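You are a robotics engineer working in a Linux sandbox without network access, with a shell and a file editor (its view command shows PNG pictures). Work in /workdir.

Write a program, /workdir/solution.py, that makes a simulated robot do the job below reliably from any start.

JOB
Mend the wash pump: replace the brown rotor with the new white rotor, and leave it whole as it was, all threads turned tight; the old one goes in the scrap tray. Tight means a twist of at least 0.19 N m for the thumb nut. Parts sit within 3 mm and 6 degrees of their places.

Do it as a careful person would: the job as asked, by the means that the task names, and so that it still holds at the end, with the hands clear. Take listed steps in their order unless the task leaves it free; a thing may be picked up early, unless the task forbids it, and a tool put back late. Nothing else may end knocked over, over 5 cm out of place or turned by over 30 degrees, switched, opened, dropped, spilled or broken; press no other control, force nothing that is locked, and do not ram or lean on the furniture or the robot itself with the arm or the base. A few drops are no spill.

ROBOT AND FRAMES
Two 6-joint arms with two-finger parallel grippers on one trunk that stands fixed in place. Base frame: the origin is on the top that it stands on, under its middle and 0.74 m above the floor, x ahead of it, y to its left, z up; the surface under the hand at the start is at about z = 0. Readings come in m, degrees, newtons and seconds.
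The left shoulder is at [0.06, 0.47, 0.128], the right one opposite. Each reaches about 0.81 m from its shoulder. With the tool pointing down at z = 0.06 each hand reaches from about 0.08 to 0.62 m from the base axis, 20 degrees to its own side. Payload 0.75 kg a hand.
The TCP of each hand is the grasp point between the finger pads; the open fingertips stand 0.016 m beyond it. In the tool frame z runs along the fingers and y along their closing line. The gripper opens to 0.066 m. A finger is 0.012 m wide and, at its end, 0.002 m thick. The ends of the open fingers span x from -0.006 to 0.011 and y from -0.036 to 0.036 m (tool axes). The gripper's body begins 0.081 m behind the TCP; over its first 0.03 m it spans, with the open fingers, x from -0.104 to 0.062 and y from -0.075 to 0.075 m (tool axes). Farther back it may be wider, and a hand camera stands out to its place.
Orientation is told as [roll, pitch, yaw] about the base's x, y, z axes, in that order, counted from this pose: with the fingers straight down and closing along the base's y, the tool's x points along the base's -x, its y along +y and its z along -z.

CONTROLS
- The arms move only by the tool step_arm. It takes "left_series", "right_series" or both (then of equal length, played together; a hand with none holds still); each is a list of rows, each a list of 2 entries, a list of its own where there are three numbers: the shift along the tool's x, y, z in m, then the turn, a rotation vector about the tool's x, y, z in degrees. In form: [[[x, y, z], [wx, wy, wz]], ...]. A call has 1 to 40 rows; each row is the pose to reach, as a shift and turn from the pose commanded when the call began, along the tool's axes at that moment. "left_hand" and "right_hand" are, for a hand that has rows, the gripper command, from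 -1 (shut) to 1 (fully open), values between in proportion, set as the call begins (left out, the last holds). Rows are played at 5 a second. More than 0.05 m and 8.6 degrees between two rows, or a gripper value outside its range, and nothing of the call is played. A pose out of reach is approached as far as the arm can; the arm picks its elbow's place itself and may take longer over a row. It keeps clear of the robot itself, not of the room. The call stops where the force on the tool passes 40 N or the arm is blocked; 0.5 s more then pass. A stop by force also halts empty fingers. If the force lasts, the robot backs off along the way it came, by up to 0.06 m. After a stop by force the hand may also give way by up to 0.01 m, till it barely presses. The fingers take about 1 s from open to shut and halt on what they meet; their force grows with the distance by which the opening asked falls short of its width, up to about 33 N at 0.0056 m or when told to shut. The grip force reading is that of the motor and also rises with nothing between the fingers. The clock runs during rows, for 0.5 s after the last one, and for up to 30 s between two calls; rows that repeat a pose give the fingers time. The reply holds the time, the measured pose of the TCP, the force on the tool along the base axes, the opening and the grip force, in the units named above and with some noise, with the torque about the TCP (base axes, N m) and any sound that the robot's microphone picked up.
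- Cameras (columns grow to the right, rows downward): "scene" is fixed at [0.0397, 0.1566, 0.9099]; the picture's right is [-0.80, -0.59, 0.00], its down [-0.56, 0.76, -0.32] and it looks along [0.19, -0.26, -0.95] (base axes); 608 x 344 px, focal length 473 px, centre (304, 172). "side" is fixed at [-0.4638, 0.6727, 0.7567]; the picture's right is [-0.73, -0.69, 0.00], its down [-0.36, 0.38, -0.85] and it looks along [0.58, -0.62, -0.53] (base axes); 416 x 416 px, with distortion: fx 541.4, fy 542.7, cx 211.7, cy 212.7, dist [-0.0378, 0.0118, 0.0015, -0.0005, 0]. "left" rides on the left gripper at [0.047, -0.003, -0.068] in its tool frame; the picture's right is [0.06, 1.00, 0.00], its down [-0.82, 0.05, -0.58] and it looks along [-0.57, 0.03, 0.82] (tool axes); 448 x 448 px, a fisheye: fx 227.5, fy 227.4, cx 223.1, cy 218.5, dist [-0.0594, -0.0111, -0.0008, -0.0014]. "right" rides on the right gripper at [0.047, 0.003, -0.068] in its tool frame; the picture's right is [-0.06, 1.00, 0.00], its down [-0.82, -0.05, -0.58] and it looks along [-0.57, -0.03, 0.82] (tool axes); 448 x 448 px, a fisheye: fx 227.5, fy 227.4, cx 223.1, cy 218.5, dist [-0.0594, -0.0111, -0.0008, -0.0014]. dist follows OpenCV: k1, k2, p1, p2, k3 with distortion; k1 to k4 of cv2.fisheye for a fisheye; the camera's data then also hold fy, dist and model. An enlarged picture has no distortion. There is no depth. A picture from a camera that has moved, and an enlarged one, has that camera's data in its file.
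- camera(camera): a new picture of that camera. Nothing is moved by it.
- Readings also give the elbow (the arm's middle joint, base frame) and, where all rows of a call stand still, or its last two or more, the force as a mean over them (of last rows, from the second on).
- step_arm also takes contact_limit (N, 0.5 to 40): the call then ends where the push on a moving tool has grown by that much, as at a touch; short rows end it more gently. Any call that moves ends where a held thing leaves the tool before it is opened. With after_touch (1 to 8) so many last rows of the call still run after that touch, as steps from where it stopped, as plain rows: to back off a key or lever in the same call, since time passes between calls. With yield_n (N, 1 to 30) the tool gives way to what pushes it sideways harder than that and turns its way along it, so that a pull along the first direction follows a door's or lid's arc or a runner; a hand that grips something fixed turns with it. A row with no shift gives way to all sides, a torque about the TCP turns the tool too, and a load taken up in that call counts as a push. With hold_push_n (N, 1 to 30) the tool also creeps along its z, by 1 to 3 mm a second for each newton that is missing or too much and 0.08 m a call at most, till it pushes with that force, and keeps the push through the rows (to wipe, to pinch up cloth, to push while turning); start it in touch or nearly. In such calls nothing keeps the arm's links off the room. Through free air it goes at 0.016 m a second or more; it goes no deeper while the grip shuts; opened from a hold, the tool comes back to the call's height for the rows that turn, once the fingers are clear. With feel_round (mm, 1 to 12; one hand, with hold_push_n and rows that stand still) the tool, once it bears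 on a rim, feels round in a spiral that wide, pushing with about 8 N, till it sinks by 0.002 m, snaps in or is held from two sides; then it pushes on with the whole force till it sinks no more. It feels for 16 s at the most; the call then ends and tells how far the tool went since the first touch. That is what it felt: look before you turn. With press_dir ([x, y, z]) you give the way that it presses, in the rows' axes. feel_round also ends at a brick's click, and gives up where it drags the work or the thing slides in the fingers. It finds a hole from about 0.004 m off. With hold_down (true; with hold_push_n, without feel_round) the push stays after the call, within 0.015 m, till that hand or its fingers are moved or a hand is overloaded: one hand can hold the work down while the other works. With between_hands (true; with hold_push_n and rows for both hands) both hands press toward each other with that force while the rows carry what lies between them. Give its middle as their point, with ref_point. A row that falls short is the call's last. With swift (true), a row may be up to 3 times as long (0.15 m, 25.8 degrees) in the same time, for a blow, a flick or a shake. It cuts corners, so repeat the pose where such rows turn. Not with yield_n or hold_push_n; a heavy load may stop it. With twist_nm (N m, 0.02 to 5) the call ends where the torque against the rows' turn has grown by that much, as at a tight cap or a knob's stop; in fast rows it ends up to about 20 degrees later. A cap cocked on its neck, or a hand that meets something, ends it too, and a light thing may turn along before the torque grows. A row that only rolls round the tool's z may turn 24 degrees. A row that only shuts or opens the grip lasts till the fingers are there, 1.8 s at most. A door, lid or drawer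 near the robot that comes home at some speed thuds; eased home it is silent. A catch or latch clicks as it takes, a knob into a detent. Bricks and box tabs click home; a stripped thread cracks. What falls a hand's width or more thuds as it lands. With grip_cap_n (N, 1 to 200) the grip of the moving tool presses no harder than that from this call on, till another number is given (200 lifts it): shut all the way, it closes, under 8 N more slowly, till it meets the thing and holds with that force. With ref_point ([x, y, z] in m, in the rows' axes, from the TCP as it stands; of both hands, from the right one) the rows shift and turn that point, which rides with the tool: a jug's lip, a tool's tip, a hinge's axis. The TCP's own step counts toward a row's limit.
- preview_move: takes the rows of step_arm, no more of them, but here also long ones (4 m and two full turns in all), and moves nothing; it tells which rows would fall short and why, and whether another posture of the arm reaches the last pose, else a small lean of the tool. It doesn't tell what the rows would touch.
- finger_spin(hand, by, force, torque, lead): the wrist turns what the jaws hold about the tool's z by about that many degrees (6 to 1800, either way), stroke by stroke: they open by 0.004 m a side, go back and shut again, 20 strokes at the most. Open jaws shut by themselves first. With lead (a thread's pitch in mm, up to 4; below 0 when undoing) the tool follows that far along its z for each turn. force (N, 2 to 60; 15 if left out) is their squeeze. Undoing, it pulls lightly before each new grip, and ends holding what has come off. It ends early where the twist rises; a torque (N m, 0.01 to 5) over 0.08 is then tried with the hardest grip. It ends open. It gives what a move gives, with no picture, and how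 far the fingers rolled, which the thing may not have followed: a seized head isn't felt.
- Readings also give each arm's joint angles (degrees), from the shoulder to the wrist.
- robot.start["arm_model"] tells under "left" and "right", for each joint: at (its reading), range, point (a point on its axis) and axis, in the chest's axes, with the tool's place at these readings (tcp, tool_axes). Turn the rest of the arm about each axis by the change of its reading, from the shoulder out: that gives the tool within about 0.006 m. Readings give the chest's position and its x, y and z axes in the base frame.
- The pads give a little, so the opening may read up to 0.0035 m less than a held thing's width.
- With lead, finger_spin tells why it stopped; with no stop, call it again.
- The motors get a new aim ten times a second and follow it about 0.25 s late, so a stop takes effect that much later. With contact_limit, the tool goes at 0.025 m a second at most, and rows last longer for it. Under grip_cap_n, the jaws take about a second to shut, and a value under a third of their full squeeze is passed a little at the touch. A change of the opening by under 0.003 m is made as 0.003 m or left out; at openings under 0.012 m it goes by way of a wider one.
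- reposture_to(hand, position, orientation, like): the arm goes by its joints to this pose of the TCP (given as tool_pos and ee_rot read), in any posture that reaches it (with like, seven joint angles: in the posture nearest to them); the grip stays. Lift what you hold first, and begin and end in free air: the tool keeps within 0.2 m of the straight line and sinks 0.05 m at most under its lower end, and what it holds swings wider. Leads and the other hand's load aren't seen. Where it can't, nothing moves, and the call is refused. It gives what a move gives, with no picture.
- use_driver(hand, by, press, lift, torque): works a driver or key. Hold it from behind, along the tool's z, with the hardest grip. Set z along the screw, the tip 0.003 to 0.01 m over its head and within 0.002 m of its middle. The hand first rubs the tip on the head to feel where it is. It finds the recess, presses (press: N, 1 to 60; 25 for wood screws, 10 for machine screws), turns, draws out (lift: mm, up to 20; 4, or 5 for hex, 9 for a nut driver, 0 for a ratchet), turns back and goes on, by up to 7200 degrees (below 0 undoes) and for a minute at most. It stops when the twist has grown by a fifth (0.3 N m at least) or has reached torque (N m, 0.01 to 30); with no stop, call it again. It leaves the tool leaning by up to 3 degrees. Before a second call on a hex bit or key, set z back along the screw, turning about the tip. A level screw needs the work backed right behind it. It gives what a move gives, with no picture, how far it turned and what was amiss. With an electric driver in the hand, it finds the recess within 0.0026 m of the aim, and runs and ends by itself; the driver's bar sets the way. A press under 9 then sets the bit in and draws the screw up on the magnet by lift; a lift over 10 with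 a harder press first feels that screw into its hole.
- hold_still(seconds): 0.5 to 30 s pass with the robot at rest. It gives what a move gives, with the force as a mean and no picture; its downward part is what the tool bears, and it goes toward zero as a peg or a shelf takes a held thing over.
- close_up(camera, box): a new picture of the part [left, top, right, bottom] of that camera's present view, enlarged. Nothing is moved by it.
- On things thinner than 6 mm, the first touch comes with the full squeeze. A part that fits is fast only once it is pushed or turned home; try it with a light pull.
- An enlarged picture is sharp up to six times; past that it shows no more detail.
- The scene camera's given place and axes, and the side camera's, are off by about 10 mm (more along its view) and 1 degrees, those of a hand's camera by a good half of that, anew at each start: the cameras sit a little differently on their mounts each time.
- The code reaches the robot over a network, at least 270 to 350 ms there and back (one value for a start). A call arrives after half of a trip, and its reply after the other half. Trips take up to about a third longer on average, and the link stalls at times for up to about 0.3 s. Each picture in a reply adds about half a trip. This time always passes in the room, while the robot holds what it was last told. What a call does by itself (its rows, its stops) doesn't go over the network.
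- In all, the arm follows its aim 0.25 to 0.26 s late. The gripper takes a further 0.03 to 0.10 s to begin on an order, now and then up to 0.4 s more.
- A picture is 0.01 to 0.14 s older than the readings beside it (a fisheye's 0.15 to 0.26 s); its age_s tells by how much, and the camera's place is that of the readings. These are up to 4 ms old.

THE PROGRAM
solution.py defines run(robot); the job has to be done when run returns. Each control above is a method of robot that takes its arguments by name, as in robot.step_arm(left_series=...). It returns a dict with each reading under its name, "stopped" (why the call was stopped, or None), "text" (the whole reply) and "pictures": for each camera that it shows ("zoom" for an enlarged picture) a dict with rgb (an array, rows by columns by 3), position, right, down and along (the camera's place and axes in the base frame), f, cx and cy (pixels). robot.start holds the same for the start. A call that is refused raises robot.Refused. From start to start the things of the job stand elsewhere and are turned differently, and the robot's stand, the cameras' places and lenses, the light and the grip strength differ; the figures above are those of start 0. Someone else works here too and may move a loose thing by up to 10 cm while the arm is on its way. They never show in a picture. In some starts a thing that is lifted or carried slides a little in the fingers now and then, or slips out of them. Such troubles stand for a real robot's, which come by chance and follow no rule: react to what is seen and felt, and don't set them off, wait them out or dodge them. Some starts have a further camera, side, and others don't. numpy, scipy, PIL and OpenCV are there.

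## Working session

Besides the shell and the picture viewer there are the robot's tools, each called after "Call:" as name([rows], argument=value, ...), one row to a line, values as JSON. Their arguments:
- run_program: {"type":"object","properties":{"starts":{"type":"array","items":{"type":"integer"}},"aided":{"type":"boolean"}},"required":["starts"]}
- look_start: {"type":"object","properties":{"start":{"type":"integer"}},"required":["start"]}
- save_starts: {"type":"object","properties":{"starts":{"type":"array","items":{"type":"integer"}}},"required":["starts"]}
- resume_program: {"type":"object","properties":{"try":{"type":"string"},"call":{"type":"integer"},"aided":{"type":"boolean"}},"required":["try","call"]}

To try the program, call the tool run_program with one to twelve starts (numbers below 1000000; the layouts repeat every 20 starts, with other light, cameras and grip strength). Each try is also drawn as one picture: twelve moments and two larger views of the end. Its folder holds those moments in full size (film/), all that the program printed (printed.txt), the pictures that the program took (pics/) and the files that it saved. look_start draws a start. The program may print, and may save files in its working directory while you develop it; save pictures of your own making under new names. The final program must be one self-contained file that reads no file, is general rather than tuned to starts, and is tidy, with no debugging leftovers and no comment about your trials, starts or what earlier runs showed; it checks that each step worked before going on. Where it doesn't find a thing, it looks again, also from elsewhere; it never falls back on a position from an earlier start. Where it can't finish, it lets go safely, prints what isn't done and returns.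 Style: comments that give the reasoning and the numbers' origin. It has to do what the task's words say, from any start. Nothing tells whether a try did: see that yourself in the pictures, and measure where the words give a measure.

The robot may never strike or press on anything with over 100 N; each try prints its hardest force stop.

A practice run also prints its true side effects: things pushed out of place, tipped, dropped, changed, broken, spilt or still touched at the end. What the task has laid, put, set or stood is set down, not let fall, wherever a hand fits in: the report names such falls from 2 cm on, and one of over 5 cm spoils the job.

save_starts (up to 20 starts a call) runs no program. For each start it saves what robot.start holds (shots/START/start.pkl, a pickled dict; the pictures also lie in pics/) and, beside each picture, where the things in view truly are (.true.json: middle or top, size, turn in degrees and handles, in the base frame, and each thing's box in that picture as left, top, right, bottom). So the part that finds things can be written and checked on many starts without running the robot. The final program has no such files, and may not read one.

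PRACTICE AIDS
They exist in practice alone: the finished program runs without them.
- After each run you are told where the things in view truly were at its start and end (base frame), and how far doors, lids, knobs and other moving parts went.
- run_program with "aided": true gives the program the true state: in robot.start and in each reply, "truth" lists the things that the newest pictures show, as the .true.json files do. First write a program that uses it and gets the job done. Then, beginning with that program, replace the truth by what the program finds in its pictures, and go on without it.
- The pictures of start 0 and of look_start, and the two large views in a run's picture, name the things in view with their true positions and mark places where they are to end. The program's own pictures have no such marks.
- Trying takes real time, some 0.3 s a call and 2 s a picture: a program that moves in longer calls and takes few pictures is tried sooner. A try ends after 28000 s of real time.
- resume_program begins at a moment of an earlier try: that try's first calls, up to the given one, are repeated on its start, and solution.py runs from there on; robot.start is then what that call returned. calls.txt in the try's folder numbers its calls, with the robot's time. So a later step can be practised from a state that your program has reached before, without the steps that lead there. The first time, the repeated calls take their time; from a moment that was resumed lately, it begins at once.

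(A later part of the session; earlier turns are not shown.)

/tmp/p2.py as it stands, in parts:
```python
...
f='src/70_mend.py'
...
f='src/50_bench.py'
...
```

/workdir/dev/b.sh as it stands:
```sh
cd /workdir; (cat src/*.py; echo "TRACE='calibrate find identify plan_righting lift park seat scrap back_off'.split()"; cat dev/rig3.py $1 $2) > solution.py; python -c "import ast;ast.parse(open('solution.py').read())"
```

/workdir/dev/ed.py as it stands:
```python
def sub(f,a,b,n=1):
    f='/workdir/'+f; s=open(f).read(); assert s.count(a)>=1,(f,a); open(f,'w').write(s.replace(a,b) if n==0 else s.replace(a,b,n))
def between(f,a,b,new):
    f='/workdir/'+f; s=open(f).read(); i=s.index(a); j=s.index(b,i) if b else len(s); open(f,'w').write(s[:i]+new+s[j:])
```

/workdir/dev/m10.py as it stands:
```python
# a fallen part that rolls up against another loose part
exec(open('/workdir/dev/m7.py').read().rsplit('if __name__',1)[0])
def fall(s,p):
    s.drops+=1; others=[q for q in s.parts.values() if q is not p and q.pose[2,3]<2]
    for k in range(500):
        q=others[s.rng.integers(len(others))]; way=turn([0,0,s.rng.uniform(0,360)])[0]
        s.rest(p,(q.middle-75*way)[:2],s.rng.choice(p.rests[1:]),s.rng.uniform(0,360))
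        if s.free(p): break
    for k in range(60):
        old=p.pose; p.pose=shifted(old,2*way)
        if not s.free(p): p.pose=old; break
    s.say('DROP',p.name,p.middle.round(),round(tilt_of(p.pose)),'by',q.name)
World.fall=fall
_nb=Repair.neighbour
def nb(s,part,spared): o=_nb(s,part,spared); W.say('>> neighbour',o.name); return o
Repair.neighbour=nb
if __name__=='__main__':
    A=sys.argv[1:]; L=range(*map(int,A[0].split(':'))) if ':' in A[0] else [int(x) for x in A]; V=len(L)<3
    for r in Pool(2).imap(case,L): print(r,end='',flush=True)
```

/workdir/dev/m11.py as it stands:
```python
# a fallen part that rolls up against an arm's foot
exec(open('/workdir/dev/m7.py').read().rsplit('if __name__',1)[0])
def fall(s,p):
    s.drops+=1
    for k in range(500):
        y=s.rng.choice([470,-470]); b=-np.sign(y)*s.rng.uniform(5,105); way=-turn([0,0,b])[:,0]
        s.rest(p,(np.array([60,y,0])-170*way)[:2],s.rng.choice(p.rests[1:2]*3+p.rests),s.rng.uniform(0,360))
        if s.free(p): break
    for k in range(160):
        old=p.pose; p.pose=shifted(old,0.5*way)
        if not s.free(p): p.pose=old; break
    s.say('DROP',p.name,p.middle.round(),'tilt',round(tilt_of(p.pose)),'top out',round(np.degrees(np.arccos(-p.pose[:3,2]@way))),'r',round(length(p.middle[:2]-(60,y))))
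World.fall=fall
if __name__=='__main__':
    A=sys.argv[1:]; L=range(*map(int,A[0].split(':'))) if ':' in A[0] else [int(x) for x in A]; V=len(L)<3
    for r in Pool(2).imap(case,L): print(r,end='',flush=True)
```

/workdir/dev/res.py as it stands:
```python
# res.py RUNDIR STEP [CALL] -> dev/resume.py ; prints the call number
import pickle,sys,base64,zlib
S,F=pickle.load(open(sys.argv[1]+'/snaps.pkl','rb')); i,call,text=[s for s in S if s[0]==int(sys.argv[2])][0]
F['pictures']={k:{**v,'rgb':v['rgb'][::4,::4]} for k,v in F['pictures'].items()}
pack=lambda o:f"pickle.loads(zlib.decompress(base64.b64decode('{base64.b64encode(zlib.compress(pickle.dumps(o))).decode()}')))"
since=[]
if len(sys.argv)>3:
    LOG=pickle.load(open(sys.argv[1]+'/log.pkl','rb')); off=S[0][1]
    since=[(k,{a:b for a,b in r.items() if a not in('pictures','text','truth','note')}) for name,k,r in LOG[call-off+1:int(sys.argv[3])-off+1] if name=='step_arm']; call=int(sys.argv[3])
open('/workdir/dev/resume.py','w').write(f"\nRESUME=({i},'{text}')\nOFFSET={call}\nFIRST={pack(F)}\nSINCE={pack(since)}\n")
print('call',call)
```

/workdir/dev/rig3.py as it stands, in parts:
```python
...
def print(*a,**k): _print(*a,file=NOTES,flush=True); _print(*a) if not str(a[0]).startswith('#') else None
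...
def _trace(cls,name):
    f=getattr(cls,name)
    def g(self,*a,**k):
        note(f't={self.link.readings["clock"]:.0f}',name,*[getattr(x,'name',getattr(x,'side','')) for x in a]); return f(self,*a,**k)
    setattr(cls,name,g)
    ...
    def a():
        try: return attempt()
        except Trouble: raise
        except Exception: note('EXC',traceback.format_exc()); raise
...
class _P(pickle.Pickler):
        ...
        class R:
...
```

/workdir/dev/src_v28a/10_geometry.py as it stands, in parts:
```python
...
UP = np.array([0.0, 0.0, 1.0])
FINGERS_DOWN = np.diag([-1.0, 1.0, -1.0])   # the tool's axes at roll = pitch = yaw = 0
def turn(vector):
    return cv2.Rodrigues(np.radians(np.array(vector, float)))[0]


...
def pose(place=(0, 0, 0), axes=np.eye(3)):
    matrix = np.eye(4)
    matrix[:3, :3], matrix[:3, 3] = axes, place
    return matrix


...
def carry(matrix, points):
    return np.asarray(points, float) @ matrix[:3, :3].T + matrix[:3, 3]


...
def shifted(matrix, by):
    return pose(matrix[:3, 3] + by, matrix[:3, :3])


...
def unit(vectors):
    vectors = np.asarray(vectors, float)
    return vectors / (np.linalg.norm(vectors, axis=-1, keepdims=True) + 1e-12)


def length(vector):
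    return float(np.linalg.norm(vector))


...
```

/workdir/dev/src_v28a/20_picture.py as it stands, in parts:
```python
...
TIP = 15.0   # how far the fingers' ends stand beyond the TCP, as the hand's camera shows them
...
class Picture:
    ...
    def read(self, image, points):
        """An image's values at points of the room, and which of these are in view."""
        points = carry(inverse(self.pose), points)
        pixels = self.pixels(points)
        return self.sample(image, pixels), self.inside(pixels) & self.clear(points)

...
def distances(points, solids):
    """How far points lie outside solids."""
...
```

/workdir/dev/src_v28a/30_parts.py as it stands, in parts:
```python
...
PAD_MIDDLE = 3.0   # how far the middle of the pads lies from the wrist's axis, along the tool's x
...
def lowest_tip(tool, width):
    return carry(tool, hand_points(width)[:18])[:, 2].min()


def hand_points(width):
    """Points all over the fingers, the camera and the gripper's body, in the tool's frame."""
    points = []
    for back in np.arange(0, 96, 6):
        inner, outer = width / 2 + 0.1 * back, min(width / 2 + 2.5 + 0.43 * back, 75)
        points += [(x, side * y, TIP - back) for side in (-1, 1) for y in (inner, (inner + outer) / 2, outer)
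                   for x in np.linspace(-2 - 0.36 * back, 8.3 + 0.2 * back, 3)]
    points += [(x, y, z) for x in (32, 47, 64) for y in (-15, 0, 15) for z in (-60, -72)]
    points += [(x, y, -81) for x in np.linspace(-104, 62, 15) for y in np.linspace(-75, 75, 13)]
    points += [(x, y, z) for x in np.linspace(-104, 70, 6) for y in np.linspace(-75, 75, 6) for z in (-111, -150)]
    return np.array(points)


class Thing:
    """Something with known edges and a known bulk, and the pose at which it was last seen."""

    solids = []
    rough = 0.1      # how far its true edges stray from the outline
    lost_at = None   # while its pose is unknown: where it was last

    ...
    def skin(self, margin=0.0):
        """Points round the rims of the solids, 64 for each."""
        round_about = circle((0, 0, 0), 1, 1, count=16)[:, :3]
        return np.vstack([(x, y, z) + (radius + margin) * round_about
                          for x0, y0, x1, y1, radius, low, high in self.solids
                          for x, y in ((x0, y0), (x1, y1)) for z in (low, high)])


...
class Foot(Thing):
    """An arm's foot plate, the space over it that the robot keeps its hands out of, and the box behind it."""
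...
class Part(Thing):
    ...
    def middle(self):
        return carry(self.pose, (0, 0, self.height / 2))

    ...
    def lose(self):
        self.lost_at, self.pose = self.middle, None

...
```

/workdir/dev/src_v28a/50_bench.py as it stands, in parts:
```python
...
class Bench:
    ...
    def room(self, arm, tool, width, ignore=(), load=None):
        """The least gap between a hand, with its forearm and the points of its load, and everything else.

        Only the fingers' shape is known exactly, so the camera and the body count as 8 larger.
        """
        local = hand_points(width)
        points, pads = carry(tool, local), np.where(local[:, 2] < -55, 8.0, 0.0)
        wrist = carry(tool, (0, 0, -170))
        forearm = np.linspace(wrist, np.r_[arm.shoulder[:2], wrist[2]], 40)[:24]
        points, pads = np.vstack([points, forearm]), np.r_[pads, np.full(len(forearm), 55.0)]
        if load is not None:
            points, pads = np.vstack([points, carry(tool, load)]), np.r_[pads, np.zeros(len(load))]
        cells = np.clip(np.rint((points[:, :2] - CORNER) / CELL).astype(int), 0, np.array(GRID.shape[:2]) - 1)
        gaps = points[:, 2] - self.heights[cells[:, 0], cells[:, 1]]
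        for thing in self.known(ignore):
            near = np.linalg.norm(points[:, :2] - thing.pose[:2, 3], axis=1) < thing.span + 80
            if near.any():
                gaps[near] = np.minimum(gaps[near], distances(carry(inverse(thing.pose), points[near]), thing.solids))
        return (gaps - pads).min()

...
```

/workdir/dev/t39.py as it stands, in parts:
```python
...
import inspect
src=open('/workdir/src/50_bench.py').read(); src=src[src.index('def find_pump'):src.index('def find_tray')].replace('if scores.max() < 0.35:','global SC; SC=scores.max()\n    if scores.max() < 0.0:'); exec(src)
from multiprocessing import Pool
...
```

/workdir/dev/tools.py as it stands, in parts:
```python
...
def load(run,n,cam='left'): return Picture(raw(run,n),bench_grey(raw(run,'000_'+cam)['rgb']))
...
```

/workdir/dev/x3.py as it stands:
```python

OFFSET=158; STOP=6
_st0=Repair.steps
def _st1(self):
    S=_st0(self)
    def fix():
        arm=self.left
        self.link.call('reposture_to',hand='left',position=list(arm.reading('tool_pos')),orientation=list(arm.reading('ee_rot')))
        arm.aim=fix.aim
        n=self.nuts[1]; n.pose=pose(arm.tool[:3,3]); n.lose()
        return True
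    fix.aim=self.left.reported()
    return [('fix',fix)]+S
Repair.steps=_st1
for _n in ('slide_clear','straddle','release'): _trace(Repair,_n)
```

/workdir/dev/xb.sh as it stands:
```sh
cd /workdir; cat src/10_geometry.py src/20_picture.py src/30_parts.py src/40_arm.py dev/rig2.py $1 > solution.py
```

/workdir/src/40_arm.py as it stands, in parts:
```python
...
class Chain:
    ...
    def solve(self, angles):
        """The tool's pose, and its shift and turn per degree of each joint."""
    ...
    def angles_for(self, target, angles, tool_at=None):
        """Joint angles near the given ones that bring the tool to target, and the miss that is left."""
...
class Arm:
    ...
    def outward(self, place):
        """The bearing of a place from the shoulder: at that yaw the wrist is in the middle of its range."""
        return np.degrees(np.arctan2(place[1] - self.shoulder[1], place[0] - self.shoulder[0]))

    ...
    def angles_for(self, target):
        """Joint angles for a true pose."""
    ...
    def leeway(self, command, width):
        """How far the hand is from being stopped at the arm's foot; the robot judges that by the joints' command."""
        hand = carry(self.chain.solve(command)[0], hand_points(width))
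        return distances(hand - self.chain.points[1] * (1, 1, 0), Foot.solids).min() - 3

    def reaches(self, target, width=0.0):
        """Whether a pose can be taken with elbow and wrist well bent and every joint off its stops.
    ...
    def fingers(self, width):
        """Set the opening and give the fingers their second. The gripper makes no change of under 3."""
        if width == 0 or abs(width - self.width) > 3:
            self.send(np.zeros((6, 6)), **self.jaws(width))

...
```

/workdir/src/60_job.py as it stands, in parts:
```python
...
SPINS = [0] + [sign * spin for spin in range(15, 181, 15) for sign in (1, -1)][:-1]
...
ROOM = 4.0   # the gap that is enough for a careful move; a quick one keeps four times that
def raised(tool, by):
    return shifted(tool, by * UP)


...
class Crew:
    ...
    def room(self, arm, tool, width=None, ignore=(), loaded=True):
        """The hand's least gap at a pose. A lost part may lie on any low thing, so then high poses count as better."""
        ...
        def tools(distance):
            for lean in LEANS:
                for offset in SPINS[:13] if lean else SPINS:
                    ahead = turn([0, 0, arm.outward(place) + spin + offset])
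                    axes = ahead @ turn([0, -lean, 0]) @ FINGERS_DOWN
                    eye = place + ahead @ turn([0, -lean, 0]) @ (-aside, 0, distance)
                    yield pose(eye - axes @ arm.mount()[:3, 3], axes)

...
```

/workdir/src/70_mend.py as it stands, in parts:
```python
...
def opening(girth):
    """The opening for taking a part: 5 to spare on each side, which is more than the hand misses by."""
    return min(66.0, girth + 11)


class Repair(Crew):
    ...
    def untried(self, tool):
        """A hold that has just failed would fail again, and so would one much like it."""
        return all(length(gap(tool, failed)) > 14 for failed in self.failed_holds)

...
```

```bash
cd /workdir && cut -c1-200 runs/032_start105/notes.txt | tail -22; cat > dev/t50.py <<'E'
exec(open('/workdir/dev/tools.py').read())
import io,zlib,base64
from types import SimpleNamespace as NS
run='/workdir/runs/032_start105'
S,F=pickle.load(open(run+'/snaps.pkl','rb')); L=pickle.load(open(run+'/log.pkl','rb'))
link=NS(readings=L[50][2] if 'left_tool_pos' in L[50][2] else L[49][2])
class U(pickle.Unpickler):
    def persistent_load(s,i): return link if i=='link' else None if i=='none' else globals()[i]
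job=Repair.__new__(Repair); job.__dict__.update(U(io.BytesIO(zlib.decompress(base64.b64decode(S[0][2])))).load())
job.bench.heights=L[0][2]['bench']['heights']
arm=job.right; part=job.nuts[1]
fits=[(i,f) for i,(n,k,r) in enumerate(L) for f in r.get('note',{}).get('fits',[]) if f['name']==part.name and f['share']>0.8]
part.pose=[f for i,f in fits if i<=51][-1]['pose']; print(part.middle,length((part.middle-arm.shoulder)[:2]),arm.shoulder,arm.foot.pose[:3,3])
for lean,spin in product((47,40,30,20,-40,-20),(0,15,-15,30,-30,45,-45,150,-150)):
    axes = turn([0, 0, arm.outward(part.middle) + spin]) @ turn([0, lean, 0]) @ FINGERS_DOWN
    girth, way = np.ptp(carry(part.pose, part.skin()) @ axes[:, 1]), -40 * unit(axes[:, 2] * (1, 1, 0)) + UP
    if way@(part.middle-arm.shoulder)<0: continue
    tool = pose(part.middle, axes) @ pose((-PAD_MIDDLE, 0, 3 - TIP))
    tool = raised(tool, max(0.0, 2.5 - lowest_tip(tool, opening(girth))))
    st = [tool, tool @ pose((0, 0, -45)), shifted(tool, way), raised(shifted(tool, way), 35)]
    try: a=arm.angles_for(tool); lee=arm.leeway(a,opening(girth)); c=arm.chain.solve(a)[0]
    except Trouble: lee=None
    print(lean,spin,round(girth),np.round([job.room(arm,s,opening(girth)) for s in st],1),lee and round(lee,1),[int(arm.reaches(s)) for s in st],round(length(carry(tool,(0,0,-200))-arm.shoulder)),round(length((carry(c,(0,0,TIP))-arm.chain.points[1])[:2])),a.round())
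E
OMP_NUM_THREADS=1 python dev/t50.py
```

```text
#48 judge second thumb nut | [ 160. -372.   12.] t94 y63 0.82 c0.81 32 | [ 161. -373.   13.] t89 y-103 0.68 c0.78 17 | [ 149. -368.   12.] t179 y180 0.36 c0.91 -50
#51 t=553 plan_righting right second thumb nut
#51 t=553 slide_clear right second thumb nut
there is no room to take the second thumb nut; trying again
#51 t=553 back_off right
#52 t=563 find second thumb nut
#55 t=566 identify right second thumb nut 
#58 judge second thumb nut | [ 161. -373.   15.] t111 y72 0.78 c0.85 26 | [ 163. -372.    8.] t96 y75 0.64 c0.82 11 | [ 161. -366.   12.] t88 y-74 0.52 c0.79 -2
#60 judge second thumb nut | [ 160. -373.   13.] t93 y64 0.84 c0.81 34 | [ 150. -369.   13.] t180 y180 0.38 c0.88 -47
#63 t=584 plan_righting right second thumb nut
#63 t=584 slide_clear right second thumb nut
there is no room to take the second thumb nut; trying again
#63 t=584 back_off right
#64 t=594 find second thumb nut
#67 t=597 identify right second thumb nut 
#70 judge second thumb nut | [ 161. -372.   15.] t111 y71 0.75 c0.85 26 | [ 161. -372.   12.] t89 y-70 0.83 c0.76 21 | [ 145. -369.   13.] t95 y-104 0.54 c0.57 -5
#72 judge second thumb nut | [ 160. -373.   13.] t94 y62 0.75 c0.83 25 | [ 160. -370.    9.] t91 y151 0.69 c0.85 21 | [ 153. -369.   13.] t180 y177 0.37 c0.81 -56
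#75 t=616 plan_righting right second thumb nut
#75 t=616 slide_clear right second thumb nut
Stopped, since there is no room to take the second thumb nut. Not done: take off the second thumb nut.
#75 t=616 back_off right
real 192 cpu 63
[ 153.91 -370.34   13.  ] 126.85265889580147 [  46.15 -437.28  127.83] [  46.15 -437.28    0.  ]
47 0 24 [-9.8 20.9 -8.8 26.2] -0.5 [0, 1, 1, 1] 285 120 [ 32.  12. 135.  -1.  82.  -1.]
47 15 21 [-9.8 20.9 -8.8 26.2] -4.6 [0, 1, 1, 1] 283 121 [ 40.  12. 136.  -6.  82.  -4.]
47 -15 26 [-9.8 20.9 -8.8 26.2] -4.6 [0, 1, 1, 1] 283 120 [ 24.  12. 136.   4.  82.   3.]
47 30 18 [-9.8 20.9 -8.8 26.2] -6.0 [1, 1, 1, 1] 276 122 [ 49.  11. 137. -11.  81.  -8.]
47 -30 26 [-9.8 20.9 -8.8 26.2] -7.5 [0, 1, 1, 1] 276 119 [ 15.  11. 137.   9.  81.   7.]
47 45 15 [-9.8 20.9 -8.8 26.2] -6.8 [1, 1, 1, 1] 264 123 [ 57.  10. 140. -16.  79. -11.]
47 -45 25 [-9.8 20.9 -8.8 26.2] -11.1 [0, 1, 1, 1] 264 119 [  7.  10. 140.  14.  79.  10.]
40 0 24 [ 5.  33.   8.5 40.7] -1.6 [0, 1, 1, 1] 269 120 [ 32.   6. 139.  -1.  78.  -1.]
40 15 21 [ 5.  32.8  8.5 40.6] -4.4 [0, 1, 1, 1] 267 121 [ 40.   6. 139.  -6.  77.  -5.]
40 -15 26 [ 5.2 32.9  8.5 41.2] -4.1 [0, 1, 1, 1] 267 119 [ 24.   6. 139.   4.  77.   4.]
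40 30 18 [ 2.5 27.7  8.5 38.2] -6.6 [0, 1, 1, 1] 260 122 [ 48.   5. 140. -10.  76.  -9.]
40 -30 26 [ 1.1 26.4  8.5 37. ] -9.1 [0, 1, 1, 1] 260 119 [ 16.   5. 140.   9.  76.   8.]
40 45 15 [ 0.2 22.   8.5 31.3] -8.4 [1, 1, 1, 1] 249 122 [ 56.   4. 143. -15.  75. -13.]
40 -45 25 [-2.8 19.3  8.5 28.8] -13.0 [0, 1, 1, 1] 249 119 [  9.   4. 143.  14.  75.  12.]
30 0 24 [ 4.7 31.3  8.9 39.9] -1.7 [0, 1, 1, 1] 245 120 [ 32.  -2. 144.  -1.  71.  -1.]
30 15 21 [ 4.9 26.7  8.9 39.8] -5.2 [0, 1, 1, 1] 243 120 [ 39.  -3. 144.  -5.  71.  -6.]
30 -15 26 [ 5.1 26.4  8.9 40.4] -4.6 [0, 1, 1, 1] 243 119 [ 25.  -3. 144.   4.  71.   5.]
30 30 18 [ 1.9 21.5  8.9 38.1] -7.9 [0, 1, 1, 1] 237 121 [ 46.  -4. 145. -10.  70. -11.]
30 -30 26 [ 0.9 20.2  8.9 36.9] -9.7 [0, 1, 1, 1] 237 119 [ 18.  -3. 145.   8.  70.  10.]
30 45 15 [-1.4 16.6  8.9 31.2] -10.6 [0, 1, 1, 1] 228 122 [ 53.  -5. 147. -14.  69. -17.]
30 -45 25 [-4.5 13.8  8.9 28.7] -15.1 [0, 1, 1, 1] 228 119 [ 11.  -5. 147.  12.  69.  15.]
20 0 24 [ 4.5 24.4  9.5 39.3] -2.3 [0, 1, 1, 1] 219 120 [ 32. -11. 149.  -1.  65.  -1.]
20 15 21 [ 4.9 19.7  9.5 39.2] -6.2 [0, 1, 1, 1] 217 120 [ 38. -11. 149.  -4.  64.  -8.]
20 -15 26 [ 4.9 19.4  9.5 39.8] -5.3 [0, 1, 1, 1] 217 119 [ 27. -11. 149.   3.  64.   7.]
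20 30 18 [ 0.4 14.9  9.5 38.2] -10.8 [0, 1, 1, 1] 213 120 [ 43. -12. 150.  -8.  64. -15.]
20 -30 26 [-1.  13.5  9.5 36.9] -11.8 [0, 1, 1, 1] 213 119 [ 21. -12. 150.   6.  64.  14.]
20 45 15 [-7.3  9.   9.5 29.7] -16.1 [0, 1, 1, 1] 205 121 [ 49. -14. 152. -12.  63. -22.]
20 -45 25 [-9.6  6.5  9.5 27.5] -19.0 [0, 1, 1, 1] 205 118 [ 16. -14. 152.  10.  63.  21.]
-40 150 26 [ 0.5 26.6  8.3 37.2] -9.4 [0, 0, 0, 0] 257 115 [  17.    4.  141.    9.   77. -172.]
-40 -150 18 [ 2.  27.9  8.3 38.4] -7.3 [0, 0, 0, 0] 257 118 [ 47.   4. 141. -11.  77. 171.]
-20 150 26 [-6.5 12.   9.4 34.9] -15.1 [0, 1, 1, 1] 209 114 [  22.  -14.  151.    7.   64. -166.]
-20 -150 18 [-5.5 13.1  9.4 35.8] -15.0 [0, 1, 1, 1] 209 116 [ 43. -14. 151.  -8.  64. 164.]
```

```bash
cd /workdir && python - <<'E'
exec(open('dev/ed.py').read())
between('src/70_mend.py','''        The hand slants in from the open side''','''        if best is None:
            return False
        tool, girth, way = best''','''        The hand slants in from the open side, pinches the part however it lies, and draws it 40 that way.
        The pads are 10 wide, so they may stop a little short of its middle.
        """
        best, most = None, -ROOM
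        for short, lean, spin in product((0, 3, 6), (40, 30, 20, -40, -20), SPINS):
            axes = turn([0, 0, arm.outward(part.middle) + spin]) @ turn([0, lean, 0]) @ FINGERS_DOWN
            girth, out = np.ptp(carry(part.pose, part.skin()) @ axes[:, 1]), -unit(axes[:, 2] * (1, 1, 0))
            tool, way = pose(part.middle + short * out, axes) @ pose((-PAD_MIDDLE, 0, 3 - TIP)), 40 * out + UP
            tool = raised(tool, max(0.0, 2.5 - lowest_tip(tool, opening(girth))))
            stations = [tool, tool @ pose((0, 0, -45)), shifted(tool, way), raised(shifted(tool, way), 35)]
            room = min(self.room(arm, station, opening(girth)) for station in stations) - short
            if room > most + 0.5 and self.untried(tool) and all(arm.reaches(at, opening(girth)) for at in stations):
                best, most = (tool, girth, way), room
''')
E
awk 'length>120{print FILENAME": "FNR}' src/*.py; sh dev/b.sh dev/resume.py dev/x3.py
```

```text
(no output)
```

Call:
resume_program(try="027_start105", call=158)

```text
start 105: the program ran to its end; ended at 847 s after 153 calls; force stops 0; side effects: none; picture: runs/033_start105/film.png
truly, at the start (base frame, m): pump motor middle [0.256, 0.08, 0.055], turned -90.0 degrees; white rotor middle [0.209, -0.045, 0.023], turned -46.0 degrees; pump housing middle [0.286, 0.08, 0.086], turned -90.0 degrees; thumb nut middle [0.27, 0.132, 0.097], turned -90.0 degrees; thumb nut middle [0.27, 0.028, 0.097], turned -90.0 degrees; scrap top [0.31, -0.131, 0.004], turned -95.0 degrees; scrap tray middle [0.31, -0.131, 0.015], turned -95.0 degrees; leaflet middle [0.559, -0.042, 0.133], turned -100.0 degrees
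truly, at the end (base frame, m): pump motor middle [0.255, 0.08, 0.055], turned -90.0 degrees; white rotor middle [0.209, -0.045, 0.023], turned -46.0 degrees; pump housing middle [0.286, 0.08, 0.086], turned -90.0 degrees; thumb nut middle [0.255, 0.255, 0.007], turned 73.0 degrees; thumb nut middle [0.176, -0.096, 0.007], turned -89.0 degrees; scrap top [0.31, -0.131, 0.004], turned -95.0 degrees; scrap tray middle [0.31, -0.131, 0.015], turned -95.0 degrees; leaflet middle [0.559, -0.042, 0.133], turned -100.0 degrees
the robot has kept its right hand from a place; trying again
the robot has kept its right hand from a place; trying again
The pump is mended; twist on the nuts: 0.00 N m and 0.00 N m
real 383 cpu 76
```

```bash
cd /workdir && cut -c1-200 runs/033_start105/notes.txt | tail -n +22; python - <<'E'
import pickle,numpy as np
L=pickle.load(open('runs/033_start105/log.pkl','rb'))
for i in range(51,112):
    n,k,r=L[i]
    if n=='step_arm':
        t=[l[58:140] for l in r['text'].split('\n') if 'out of reach' in l]
        print(i,len(k.get('right_series',[])),r['right_tool_pos'],r['right_ee_rot'],r['right_width'],r['right_contact_force'],t)
E
```

```text
#43 t=533 identify right second thumb nut 
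#46 judge second thumb nut | [ 162. -372.   13.] t113 y71 0.84 c0.86 34 | [ 161. -372.   12.] t89 y-104 1.00 c0.76 30 | [ 148. -372.   11.] t78 y94 0.56 c0.72 -1
#48 judge second thumb nut | [ 160. -372.   12.] t94 y59 0.82 c0.81 33 | [ 160. -373.   13.] t90 y-104 0.70 c0.81 22 | [ 143. -364.    3.] t93 y-96 0.53 c0.92 1 | [ 150. -368.   12.] t180 y180 0.40 c0
#51 t=549 plan_righting right second thumb nut
#51 t=549 slide_clear right second thumb nut
#51 t=549 straddle right second thumb nut  
#61 t=595 release right second thumb nut
#65 t=605 find second thumb nut
#68 t=608 identify right second thumb nut 
#71 judge second thumb nut | [ 192. -355.   14.] t91 y49 0.68 c0.75 16 | [ 192. -355.   14.] t90 y-102 0.68 c0.75 16 | [ 192. -348.   14.] t88 y-76 0.28 c0.80 -40
#71 judge second thumb nut | [ 192. -355.   14.] t89 y165 0.72 c0.75 21 | [ 192. -355.   14.] t90 y-16 0.71 c0.75 21 | [ 191. -355.   19.] t113 y86 0.68 c0.84 20
#73 judge second thumb nut | [ 193. -355.   13.] t90 y163 0.79 c0.97 58 | [ 192. -356.   16.] t100 y102 0.68 c0.95 35 | [ 190. -354.    9.] t43 y-88 0.64 c1.00 29
#76 t=631 plan_righting right second thumb nut
#76 t=631 straddle right second thumb nut  
the robot has kept its right hand from a place; trying again
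#82 t=650 back_off right
#84 t=657 find second thumb nut
#88 t=664 identify right second thumb nut 
#91 judge second thumb nut | [ 192. -355.   15.] t91 y49 0.68 c0.75 16 | [ 192. -355.   14.] t90 y-103 0.68 c0.75 16 | [ 192. -348.   14.] t88 y-76 0.32 c0.79 -35
#91 judge second thumb nut | [ 190. -355.   19.] t113 y86 0.68 c0.84 20 | [ 191. -355.   15.] t89 y165 0.70 c0.75 19 | [ 192. -355.   14.] t90 y-16 0.70 c0.75 19
#93 judge second thumb nut | [ 192. -356.   16.] t98 y109 0.60 c0.86 12 | [ 192. -355.   11.] t88 y165 0.76 c0.92 49 | [ 189. -354.   12.] t64 y-82 0.38 c0.86 -24
#96 t=685 plan_righting right second thumb nut
#96 t=685 straddle right second thumb nut  
the robot has kept its right hand from a place; trying again
#103 t=708 back_off right
#105 t=712 find second thumb nut
#109 t=719 identify right second thumb nut 
#112 judge second thumb nut | [ 192. -355.   14.] t90 y20 0.69 c0.75 18 | [ 192. -355.   14.] t90 y20 0.69 c0.75 18 | [ 191. -348.   14.] t86 y-76 0.32 c0.79 -34
#112 judge second thumb nut | [ 186. -351.   15.] t159 y180 0.48 c0.80 -20 | [ 186. -351.   15.] t159 y-179 0.46 c0.80 -26 | [ 186. -356.   15.] t140 y169 0.44 c0.85 -28
#114 judge second thumb nut | [ 192. -355.   13.] t91 y7 0.79 c0.93 56 | [ 184. -351.   15.] t157 y180 0.56 c0.92 10 | [ 186. -355.   14.] t146 y171 0.47 c0.93 -14 | [ 181. -340.    7.] t142 y-173 0.3
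#117 t=742 plan_righting right second thumb nut
#117 t=742 straddle right second thumb nut  
#128 t=787 lift right second thumb nut
#130 feel second thumb nut True lean 70 [ -73.17 -415.99  -56.06]
#130 t=790 park right
#133 feel second thumb nut True lean 70 [ -93.51 -127.06  -59.08]
#136 t=808 release right second thumb nut
#140 t=818 find second thumb nut
#143 t=821 identify right second thumb nut 
#147 judge second thumb nut | [172. -64.   1.] t0 y-0 0.82 c0.84 58 | [170. -65.  -1.] t5 y120 0.82 c0.84 45 | [172. -64.  16.] t169 y120 0.58 c1.00 19
#150 judge second thumb nut | [171. -64.   0.] t0 y0 0.92 c1.00 90 | [170. -65.  18.] t171 y119 0.60 c1.00 27 | [163. -68.   8.] t87 y111 0.39 c1.00 -16 | [173. -58.  -1.] t24 y-10 0.70 c1.00 36
The pump is mended; twist on the nuts: 0.00 N m and 0.00 N m
real 383 cpu 76
52 6 [0.1664, -0.4036, 0.1073] [-0.4, 2.1, 32.8] 0.035 [1.5, -1.5, -2.0] []
53 11 [0.1983, -0.3835, 0.0613] [0.2, 41.2, 33.0] 0.035 [0.9, 0.8, 1.9] []
54 23 [0.1955, -0.3848, 0.0604] [0.3, 42.1, 33.3] 0.035 [0.3, -0.2, -0.5] []
55 23 [0.1969, -0.3873, 0.0587] [0.0, 42.3, 32.9] 0.035 [0.3, 0.5, -0.8] []
57 13 [0.1766, -0.3999, 0.0301] [0.0, 41.4, 32.9] 0.035 [1.4, -0.2, 2.1] []
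58 23 [0.1757, -0.3998, 0.0289] [0.0, 41.6, 32.9] 0.035 [-0.9, -0.2, 1.5] []
59 23 [0.1743, -0.4008, 0.0288] [-0.1, 42.5, 33.0] 0.035 [-0.3, -0.6, 0.0] []
60 6 [0.1742, -0.4006, 0.0287] [-0.1, 42.5, 33.1] 0.021 [0.4, -0.3, 1.7] []
61 13 [0.2053, -0.3805, 0.0302] [-0.2, 42.6, 33.2] 0.021 [-4.1, -1.8, -0.3] []
62 6 [0.2055, -0.3803, 0.0303] [0.1, 42.6, 33.6] 0.035 [-2.9, -1.7, 0.7] []
63 7 [0.2047, -0.3812, 0.063] [0.2, 42.8, 33.8] 0.035 [0.6, -0.3, -0.6] []
64 6 [0.2044, -0.3813, 0.0634] [0.2, 43.0, 33.8] 0.0659 [-0.4, -0.8, -0.5] []
65 12 [0.2048, -0.3837, 0.1491] [-0.8, 2.9, 32.6] 0.0659 [2.7, 2.6, 1.9] []
66 11 [0.2776, -0.3411, 0.2616] [-1.0, 3.5, 32.0] 0.0659 [-2.4, -2.9, -3.1] []
69 13 [0.1998, -0.3871, 0.1033] [-0.8, 2.3, 32.7] 0.0659 [1.9, -0.8, 1.6] []
72 18 [0.2084, -0.4099, 0.105] [3.1, -0.9, 142.7] 0.0659 [-1.8, 0.5, -0.7] []
74 18 [0.1981, -0.3903, 0.1061] [-0.6, 3.1, 31.9] 0.0659 [-1.1, -2.3, -1.5] []
77 6 [0.1987, -0.3898, 0.1066] [-0.7, 3.0, 31.9] 0.035 [-0.8, -2.6, -0.6] []
78 13 [0.1876, -0.363, 0.0634] [-36.2, -26.4, 0.4] 0.035 [0.1, 0.3, 2.8] []
79 23 [0.1878, -0.3661, 0.0611] [-36.7, -26.5, 0.7] 0.035 [0.4, -0.3, 0.4] []
81 11 [0.1982, -0.3809, 0.0339] [-36.5, -26.2, 0.9] 0.035 [-1.1, -0.3, 1.1] []
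82 23 [0.1975, -0.383, 0.0336] [-36.6, -26.1, 0.8] 0.035 [0.9, 3.5, -1.8] [" row 2 (row 2: the arm would meet the robot's body; short by 0.004 m and 0.0 degre"]
83 6 [0.1975, -0.3832, 0.0342] [-36.7, -26.3, 0.6] 0.0422 [-0.4, 3.2, 3.9] []
84 9 [0.1974, -0.3874, 0.0725] [-37.0, -26.1, 0.6] 0.0461 [-0.4, -1.9, 0.9] []
85 6 [0.1972, -0.3873, 0.0728] [-37.0, -26.1, 0.5] 0.0659 [-0.1, -2.0, -2.5] []
86 19 [0.2767, -0.3404, 0.261] [-0.1, 3.4, 32.9] 0.0659 [-3.8, -0.7, -3.1] []
89 13 [0.2, -0.387, 0.102] [-0.1, 2.3, 32.6] 0.0659 [0.8, -0.8, 2.9] []
92 16 [0.2051, -0.4152, 0.1076] [2.8, -0.8, 127.7] 0.0659 [-0.8, 1.7, 1.3] []
94 14 [0.1978, -0.3914, 0.1036] [0.0, 3.0, 32.6] 0.0659 [-3.1, -3.3, -1.6] []
97 6 [0.1984, -0.3912, 0.1038] [0.0, 3.0, 32.6] 0.035 [-1.6, -2.0, -2.5] []
98 11 [0.194, -0.384, 0.0577] [-17.7, -12.2, -13.4] 0.035 [2.0, -0.2, 3.0] []
99 23 [0.1927, -0.3849, 0.0548] [-18.3, -12.1, -12.8] 0.035 [0.6, 1.1, -2.6] []
100 23 [0.193, -0.3829, 0.0567] [-18.2, -12.4, -13.3] 0.035 [1.2, -1.8, -1.9] []
102 9 [0.1963, -0.3844, 0.0383] [-17.9, -12.6, -12.9] 0.035 [-0.7, 0.4, 2.3] [" row 6 (row 6: the arm would meet the robot's body; short by 0.003 m and 0.0 degre"]
103 23 [0.1966, -0.3841, 0.0359] [-18.0, -12.6, -13.0] 0.035 [-0.6, 2.4, 0.5] [" row 2 (row 2: the arm would meet the robot's body; short by 0.007 m and 0.0 degre"]
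104 6 [0.1982, -0.3814, 0.0354] [-17.2, -12.8, -13.3] 0.0446 [4.4, 8.3, -2.3] []
105 9 [0.1961, -0.3861, 0.0724] [-17.9, -12.5, -13.3] 0.0461 [0.1, 0.5, -3.5] []
106 6 [0.1963, -0.3858, 0.0726] [-17.8, -12.5, -13.4] 0.0659 [1.3, 0.4, -2.3] []
107 17 [0.2763, -0.3413, 0.2597] [-0.8, 3.9, 32.2] 0.0659 [-4.3, -0.7, -3.0] []
110 13 [0.2017, -0.3876, 0.1034] [-0.4, 2.7, 32.3] 0.0659 [1.4, 0.3, 1.7] []
```

```bash
cd /workdir && cat > dev/t51.py <<'E'
exec(open('/workdir/dev/tools.py').read())
def rep(r): return pose(1000*np.array(r['right_tool_pos']),Rotation.from_euler("xyz",r['right_ee_rot'],degrees=True).as_matrix()@FINGERS_DOWN)
L=pickle.load(open('/workdir/runs/033_start105/log.pkl','rb'))
for i in range(49,132):
    n,k,r=L[i]
    if n!='step_arm' or 'right_series' not in k: continue
    P=carry(rep(r),hand_points(1000*r['right_width']))-(60,-470,0); R=np.hypot(*P[:,:2].T)
    o=[]
    for lo,hi in ((0,20),(20,70),(70,100),(100,130),(130,160),(160,190),(190,230)):
        m=(P[:,2]>=lo)&(P[:,2]<hi); o.append(int(R[m].min()) if m.any() else 0)
    if min(x for x in o+[999] if x)<125: print(i,len(k['right_series']),o,'REFUSED'*('out of reach' in r['text']))
E
OMP_NUM_THREADS=1 python dev/t51.py
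```

```text
49 14 [0, 0, 118, 114, 111, 62, 60] 
52 6 [0, 0, 116, 112, 108, 63, 61] 
57 13 [128, 120, 148, 127, 143, 182, 0] 
58 23 [123, 119, 148, 127, 142, 182, 0] 
59 23 [121, 118, 146, 126, 142, 183, 0] 
60 6 [121, 117, 146, 126, 142, 183, 0] 
65 12 [0, 0, 0, 0, 158, 155, 107] 
69 13 [0, 0, 155, 150, 147, 101, 97] 
72 18 [0, 0, 125, 110, 95, 83, 67] 
74 18 [0, 0, 151, 148, 144, 98, 96] 
77 6 [0, 0, 150, 146, 142, 99, 96] 
78 13 [0, 141, 130, 107, 96, 117, 136] 
79 23 [0, 139, 127, 104, 93, 114, 133] 
81 11 [168, 124, 93, 82, 104, 121, 151] 
82 23 [167, 122, 91, 80, 103, 119, 149] REFUSED
83 6 [169, 122, 91, 81, 103, 119, 149] 
84 9 [0, 168, 119, 109, 77, 89, 116] 
85 6 [0, 174, 119, 106, 78, 89, 111] 
89 13 [0, 0, 154, 150, 146, 101, 97] 
92 16 [0, 0, 120, 105, 92, 78, 77] 
94 14 [0, 0, 150, 146, 143, 97, 94] 
97 6 [0, 0, 149, 145, 141, 98, 95] 
98 11 [0, 131, 120, 109, 73, 78, 89] 
99 23 [0, 127, 118, 106, 72, 77, 88] 
100 23 [0, 131, 119, 109, 74, 79, 91] 
102 9 [167, 126, 114, 74, 78, 89, 98] REFUSED
103 23 [167, 124, 113, 75, 79, 89, 99] REFUSED
104 6 [174, 123, 111, 77, 81, 91, 119] 
105 9 [0, 134, 123, 112, 73, 77, 88] 
106 6 [0, 129, 117, 105, 73, 77, 88] 
110 13 [0, 0, 156, 152, 148, 102, 99] 
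113 18 [0, 0, 126, 111, 99, 84, 67] 
115 18 [0, 0, 151, 147, 144, 99, 96] 
118 6 [0, 0, 150, 146, 142, 99, 97] 
119 20 [0, 0, 166, 134, 123, 93, 93] 
120 3 [0, 141, 131, 107, 96, 113, 134] 
121 23 [0, 138, 128, 105, 94, 112, 133] 
122 23 [0, 142, 130, 106, 95, 112, 134] 
124 11 [166, 126, 88, 78, 97, 117, 141] 
125 23 [166, 126, 88, 78, 98, 118, 141] 
126 23 [167, 127, 90, 80, 99, 119, 143] 
127 23 [167, 127, 89, 79, 98, 118, 142] 
128 6 [163, 130, 89, 79, 96, 118, 142] 
129 9 [0, 139, 127, 88, 78, 97, 117] 
```

```bash
cd /workdir && python - <<'E'
exec(open('dev/ed.py').read())
sub('src/30_parts.py','''    return np.array(points)


class Thing:''','''    return np.array(points)


def hand_margins(points):
    """Only the fingers' shape is known exactly, so the camera and the body count as 8 larger."""
    return np.where(points[:, 2] < -55, 8.0, 0.0)


class Thing:''')
sub('src/50_bench.py','''        """The least gap between a hand, with its forearm and the points of its load, and everything else.

        Only the fingers' shape is known exactly, so the camera and the body count as 8 larger.
        """
        local = hand_points(width)
        points, pads = carry(tool, local), np.where(local[:, 2] < -55, 8.0, 0.0)
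''','''        """The least gap between a hand, with its forearm and the points of its load, and everything else."""
        local = hand_points(width)
        points, pads = carry(tool, local), hand_margins(local)
''')
sub('src/40_arm.py','''        hand = carry(self.chain.solve(command)[0], hand_points(width))
        return distances(hand - self.chain.points[1] * (1, 1, 0), Foot.solids).min() - 3
''','''        local = hand_points(width)
        points = carry(self.chain.solve(command)[0], local) - self.chain.points[1] * (1, 1, 0)
        return (distances(points, Foot.solids) - hand_margins(local)).min() - 3
''')
E
awk 'length>120{print FILENAME": "FNR}' src/*.py; sh dev/b.sh dev/resume.py dev/x3.py
```

```text
(no output)
```

Call:
resume_program(try="027_start105", call=158)

```text
start 105: the program ran to its end; ended at 797 s after 113 calls; force stops 0; side effects: none; picture: runs/034_start105/film.png
truly, at the start (base frame, m): pump motor middle [0.256, 0.08, 0.055], turned -90.0 degrees; white rotor middle [0.209, -0.045, 0.023], turned -46.0 degrees; pump housing middle [0.286, 0.08, 0.086], turned -90.0 degrees; thumb nut middle [0.27, 0.132, 0.097], turned -90.0 degrees; thumb nut middle [0.27, 0.028, 0.097], turned -90.0 degrees; scrap top [0.31, -0.131, 0.004], turned -95.0 degrees; scrap tray middle [0.31, -0.131, 0.015], turned -95.0 degrees; leaflet middle [0.559, -0.042, 0.133], turned -100.0 degrees
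truly, at the end (base frame, m): pump motor middle [0.255, 0.08, 0.055], turned -90.0 degrees; white rotor middle [0.209, -0.045, 0.023], turned -46.0 degrees; pump housing middle [0.286, 0.08, 0.086], turned -90.0 degrees; thumb nut middle [0.255, 0.255, 0.007], turned 73.0 degrees; thumb nut middle [0.171, -0.098, 0.007], turned -116.0 degrees; scrap top [0.31, -0.131, 0.004], turned -95.0 degrees; scrap tray middle [0.31, -0.131, 0.015], turned -95.0 degrees; leaflet middle [0.559, -0.042, 0.133], turned -100.0 degrees
The pump is mended; twist on the nuts: 0.00 N m and 0.00 N m
real 363 cpu 114
```

```bash
cd /workdir && cut -c1-150 runs/034_start105/notes.txt | grep -v judge | tail -n +9; python dev/res.py /workdir/runs/023_start211 5 143 && cat > dev/x4.py <<'E'

STOP=6
_restore0=_restore
def _restore(job,text):
    _restore0(job,text)
    for a in (job.left,job.right): a.foot=Foot('foot',pose((a.shoulder if a.learnt else carry(job.mast.pose,a.shoulder))*(1,1,0)))
    job.tall=[job.mast,job.leaflet,job.left.foot,job.right.foot]; job.bench.things+=job.tall[2:]
    job.__dict__.setdefault('layings',0); job.__dict__.setdefault('failed_holds',[])
_st0=Repair.steps
def _st1(self):
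    S=_st0(self)
    def fix():
        n=self.nuts[1]; n.pose=pose(self.left.tool[:3,3]); n.lose(); self.left.fingers(40)
        return True
    return [('fix',fix)]+S
Repair.steps=_st1
for _n in ('slide_clear','straddle','release'): _trace(Repair,_n)
E
sh dev/b.sh dev/resume.py dev/x4.py
```

```text
#37 t=535 identify right second thumb nut 
#41 t=545 identify right second thumb nut 
#43 t=555 identify right second thumb nut 
#51 t=574 plan_righting right second thumb nut
#51 t=574 slide_clear right second thumb nut
#51 t=574 straddle right second thumb nut  
#63 t=636 release right second thumb nut
#67 t=646 find second thumb nut
#70 t=649 identify right second thumb nut 
#78 t=675 plan_righting right second thumb nut
#78 t=675 straddle right second thumb nut  
#86 t=707 lift right second thumb nut
#88 feel second thumb nut True lean 70 [ -75.67 -418.29  -60.4 ]
#88 t=709 park right
#91 feel second thumb nut True lean 69 [ -92.06 -133.32  -59.77]
#95 t=752 release right second thumb nut
#100 t=766 find second thumb nut
#103 t=769 identify right second thumb nut 
The pump is mended; twist on the nuts: 0.00 N m and 0.00 N m
real 363 cpu 114
call 143
```

Call:
resume_program(try="023_start211", call=143)

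```text
start 211: the program ran to its end; ended at 726 s after 110 calls; force stops 0; side effects: none; picture: runs/035_start211/film.png
truly, at the start (base frame, m): pump motor middle [0.256, 0.13, 0.055], turned -90.0 degrees; white rotor middle [0.409, 0.112, 0.023], turned -76.0 degrees; pump housing middle [0.286, 0.13, 0.086], turned -90.0 degrees; thumb nut middle [0.27, 0.182, 0.097], turned -90.0 degrees; thumb nut middle [0.27, 0.078, 0.097], turned -90.0 degrees; brown rotor middle [0.27, 0.13, 0.055], turned -90.0 degrees; scrap top [0.453, -0.037, 0.004], turned -80.0 degrees; leaflet middle [0.641, 0.077, 0.133], turned -90.0 degrees; scrap tray middle [0.453, -0.037, 0.015], turned -80.0 degrees
truly, at the end (base frame, m): pump motor middle [0.255, 0.13, 0.055], turned -89.0 degrees; white rotor middle [0.409, 0.112, 0.023], turned -76.0 degrees; pump housing middle [0.286, 0.13, 0.086], turned -89.0 degrees; thumb nut middle [0.24, 0.297, 0.007], turned 11.0 degrees; thumb nut middle [0.289, -0.032, 0.007], turned 77.0 degrees; scrap top [0.453, -0.037, 0.004], turned -80.0 degrees; scrap tray middle [0.453, -0.037, 0.015], turned -80.0 degrees; leaflet middle [0.641, 0.077, 0.133], turned -90.0 degrees
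The pump is mended; twist on the nuts: 0.00 N m and 0.00 N m
real 416 cpu 105
```

```bash
cd /workdir && export OMP_NUM_THREADS=1 && cp -r src dev/src_v28b && (K=1 python dev/m11.py 0:40 > /tmp/m11.txt 2>&1; python dev/m10.py 0:40 > /tmp/m10b.txt 2>&1; python dev/mock.py 0 2 > /tmp/m0.txt 2>&1; python dev/m7.py 0:60 > /tmp/m7.txt 2>&1; echo done)
```

```text
Still running in the background as job /tmp/bash_jobs.1000/ab6622daa7ce (pid 13571).
```

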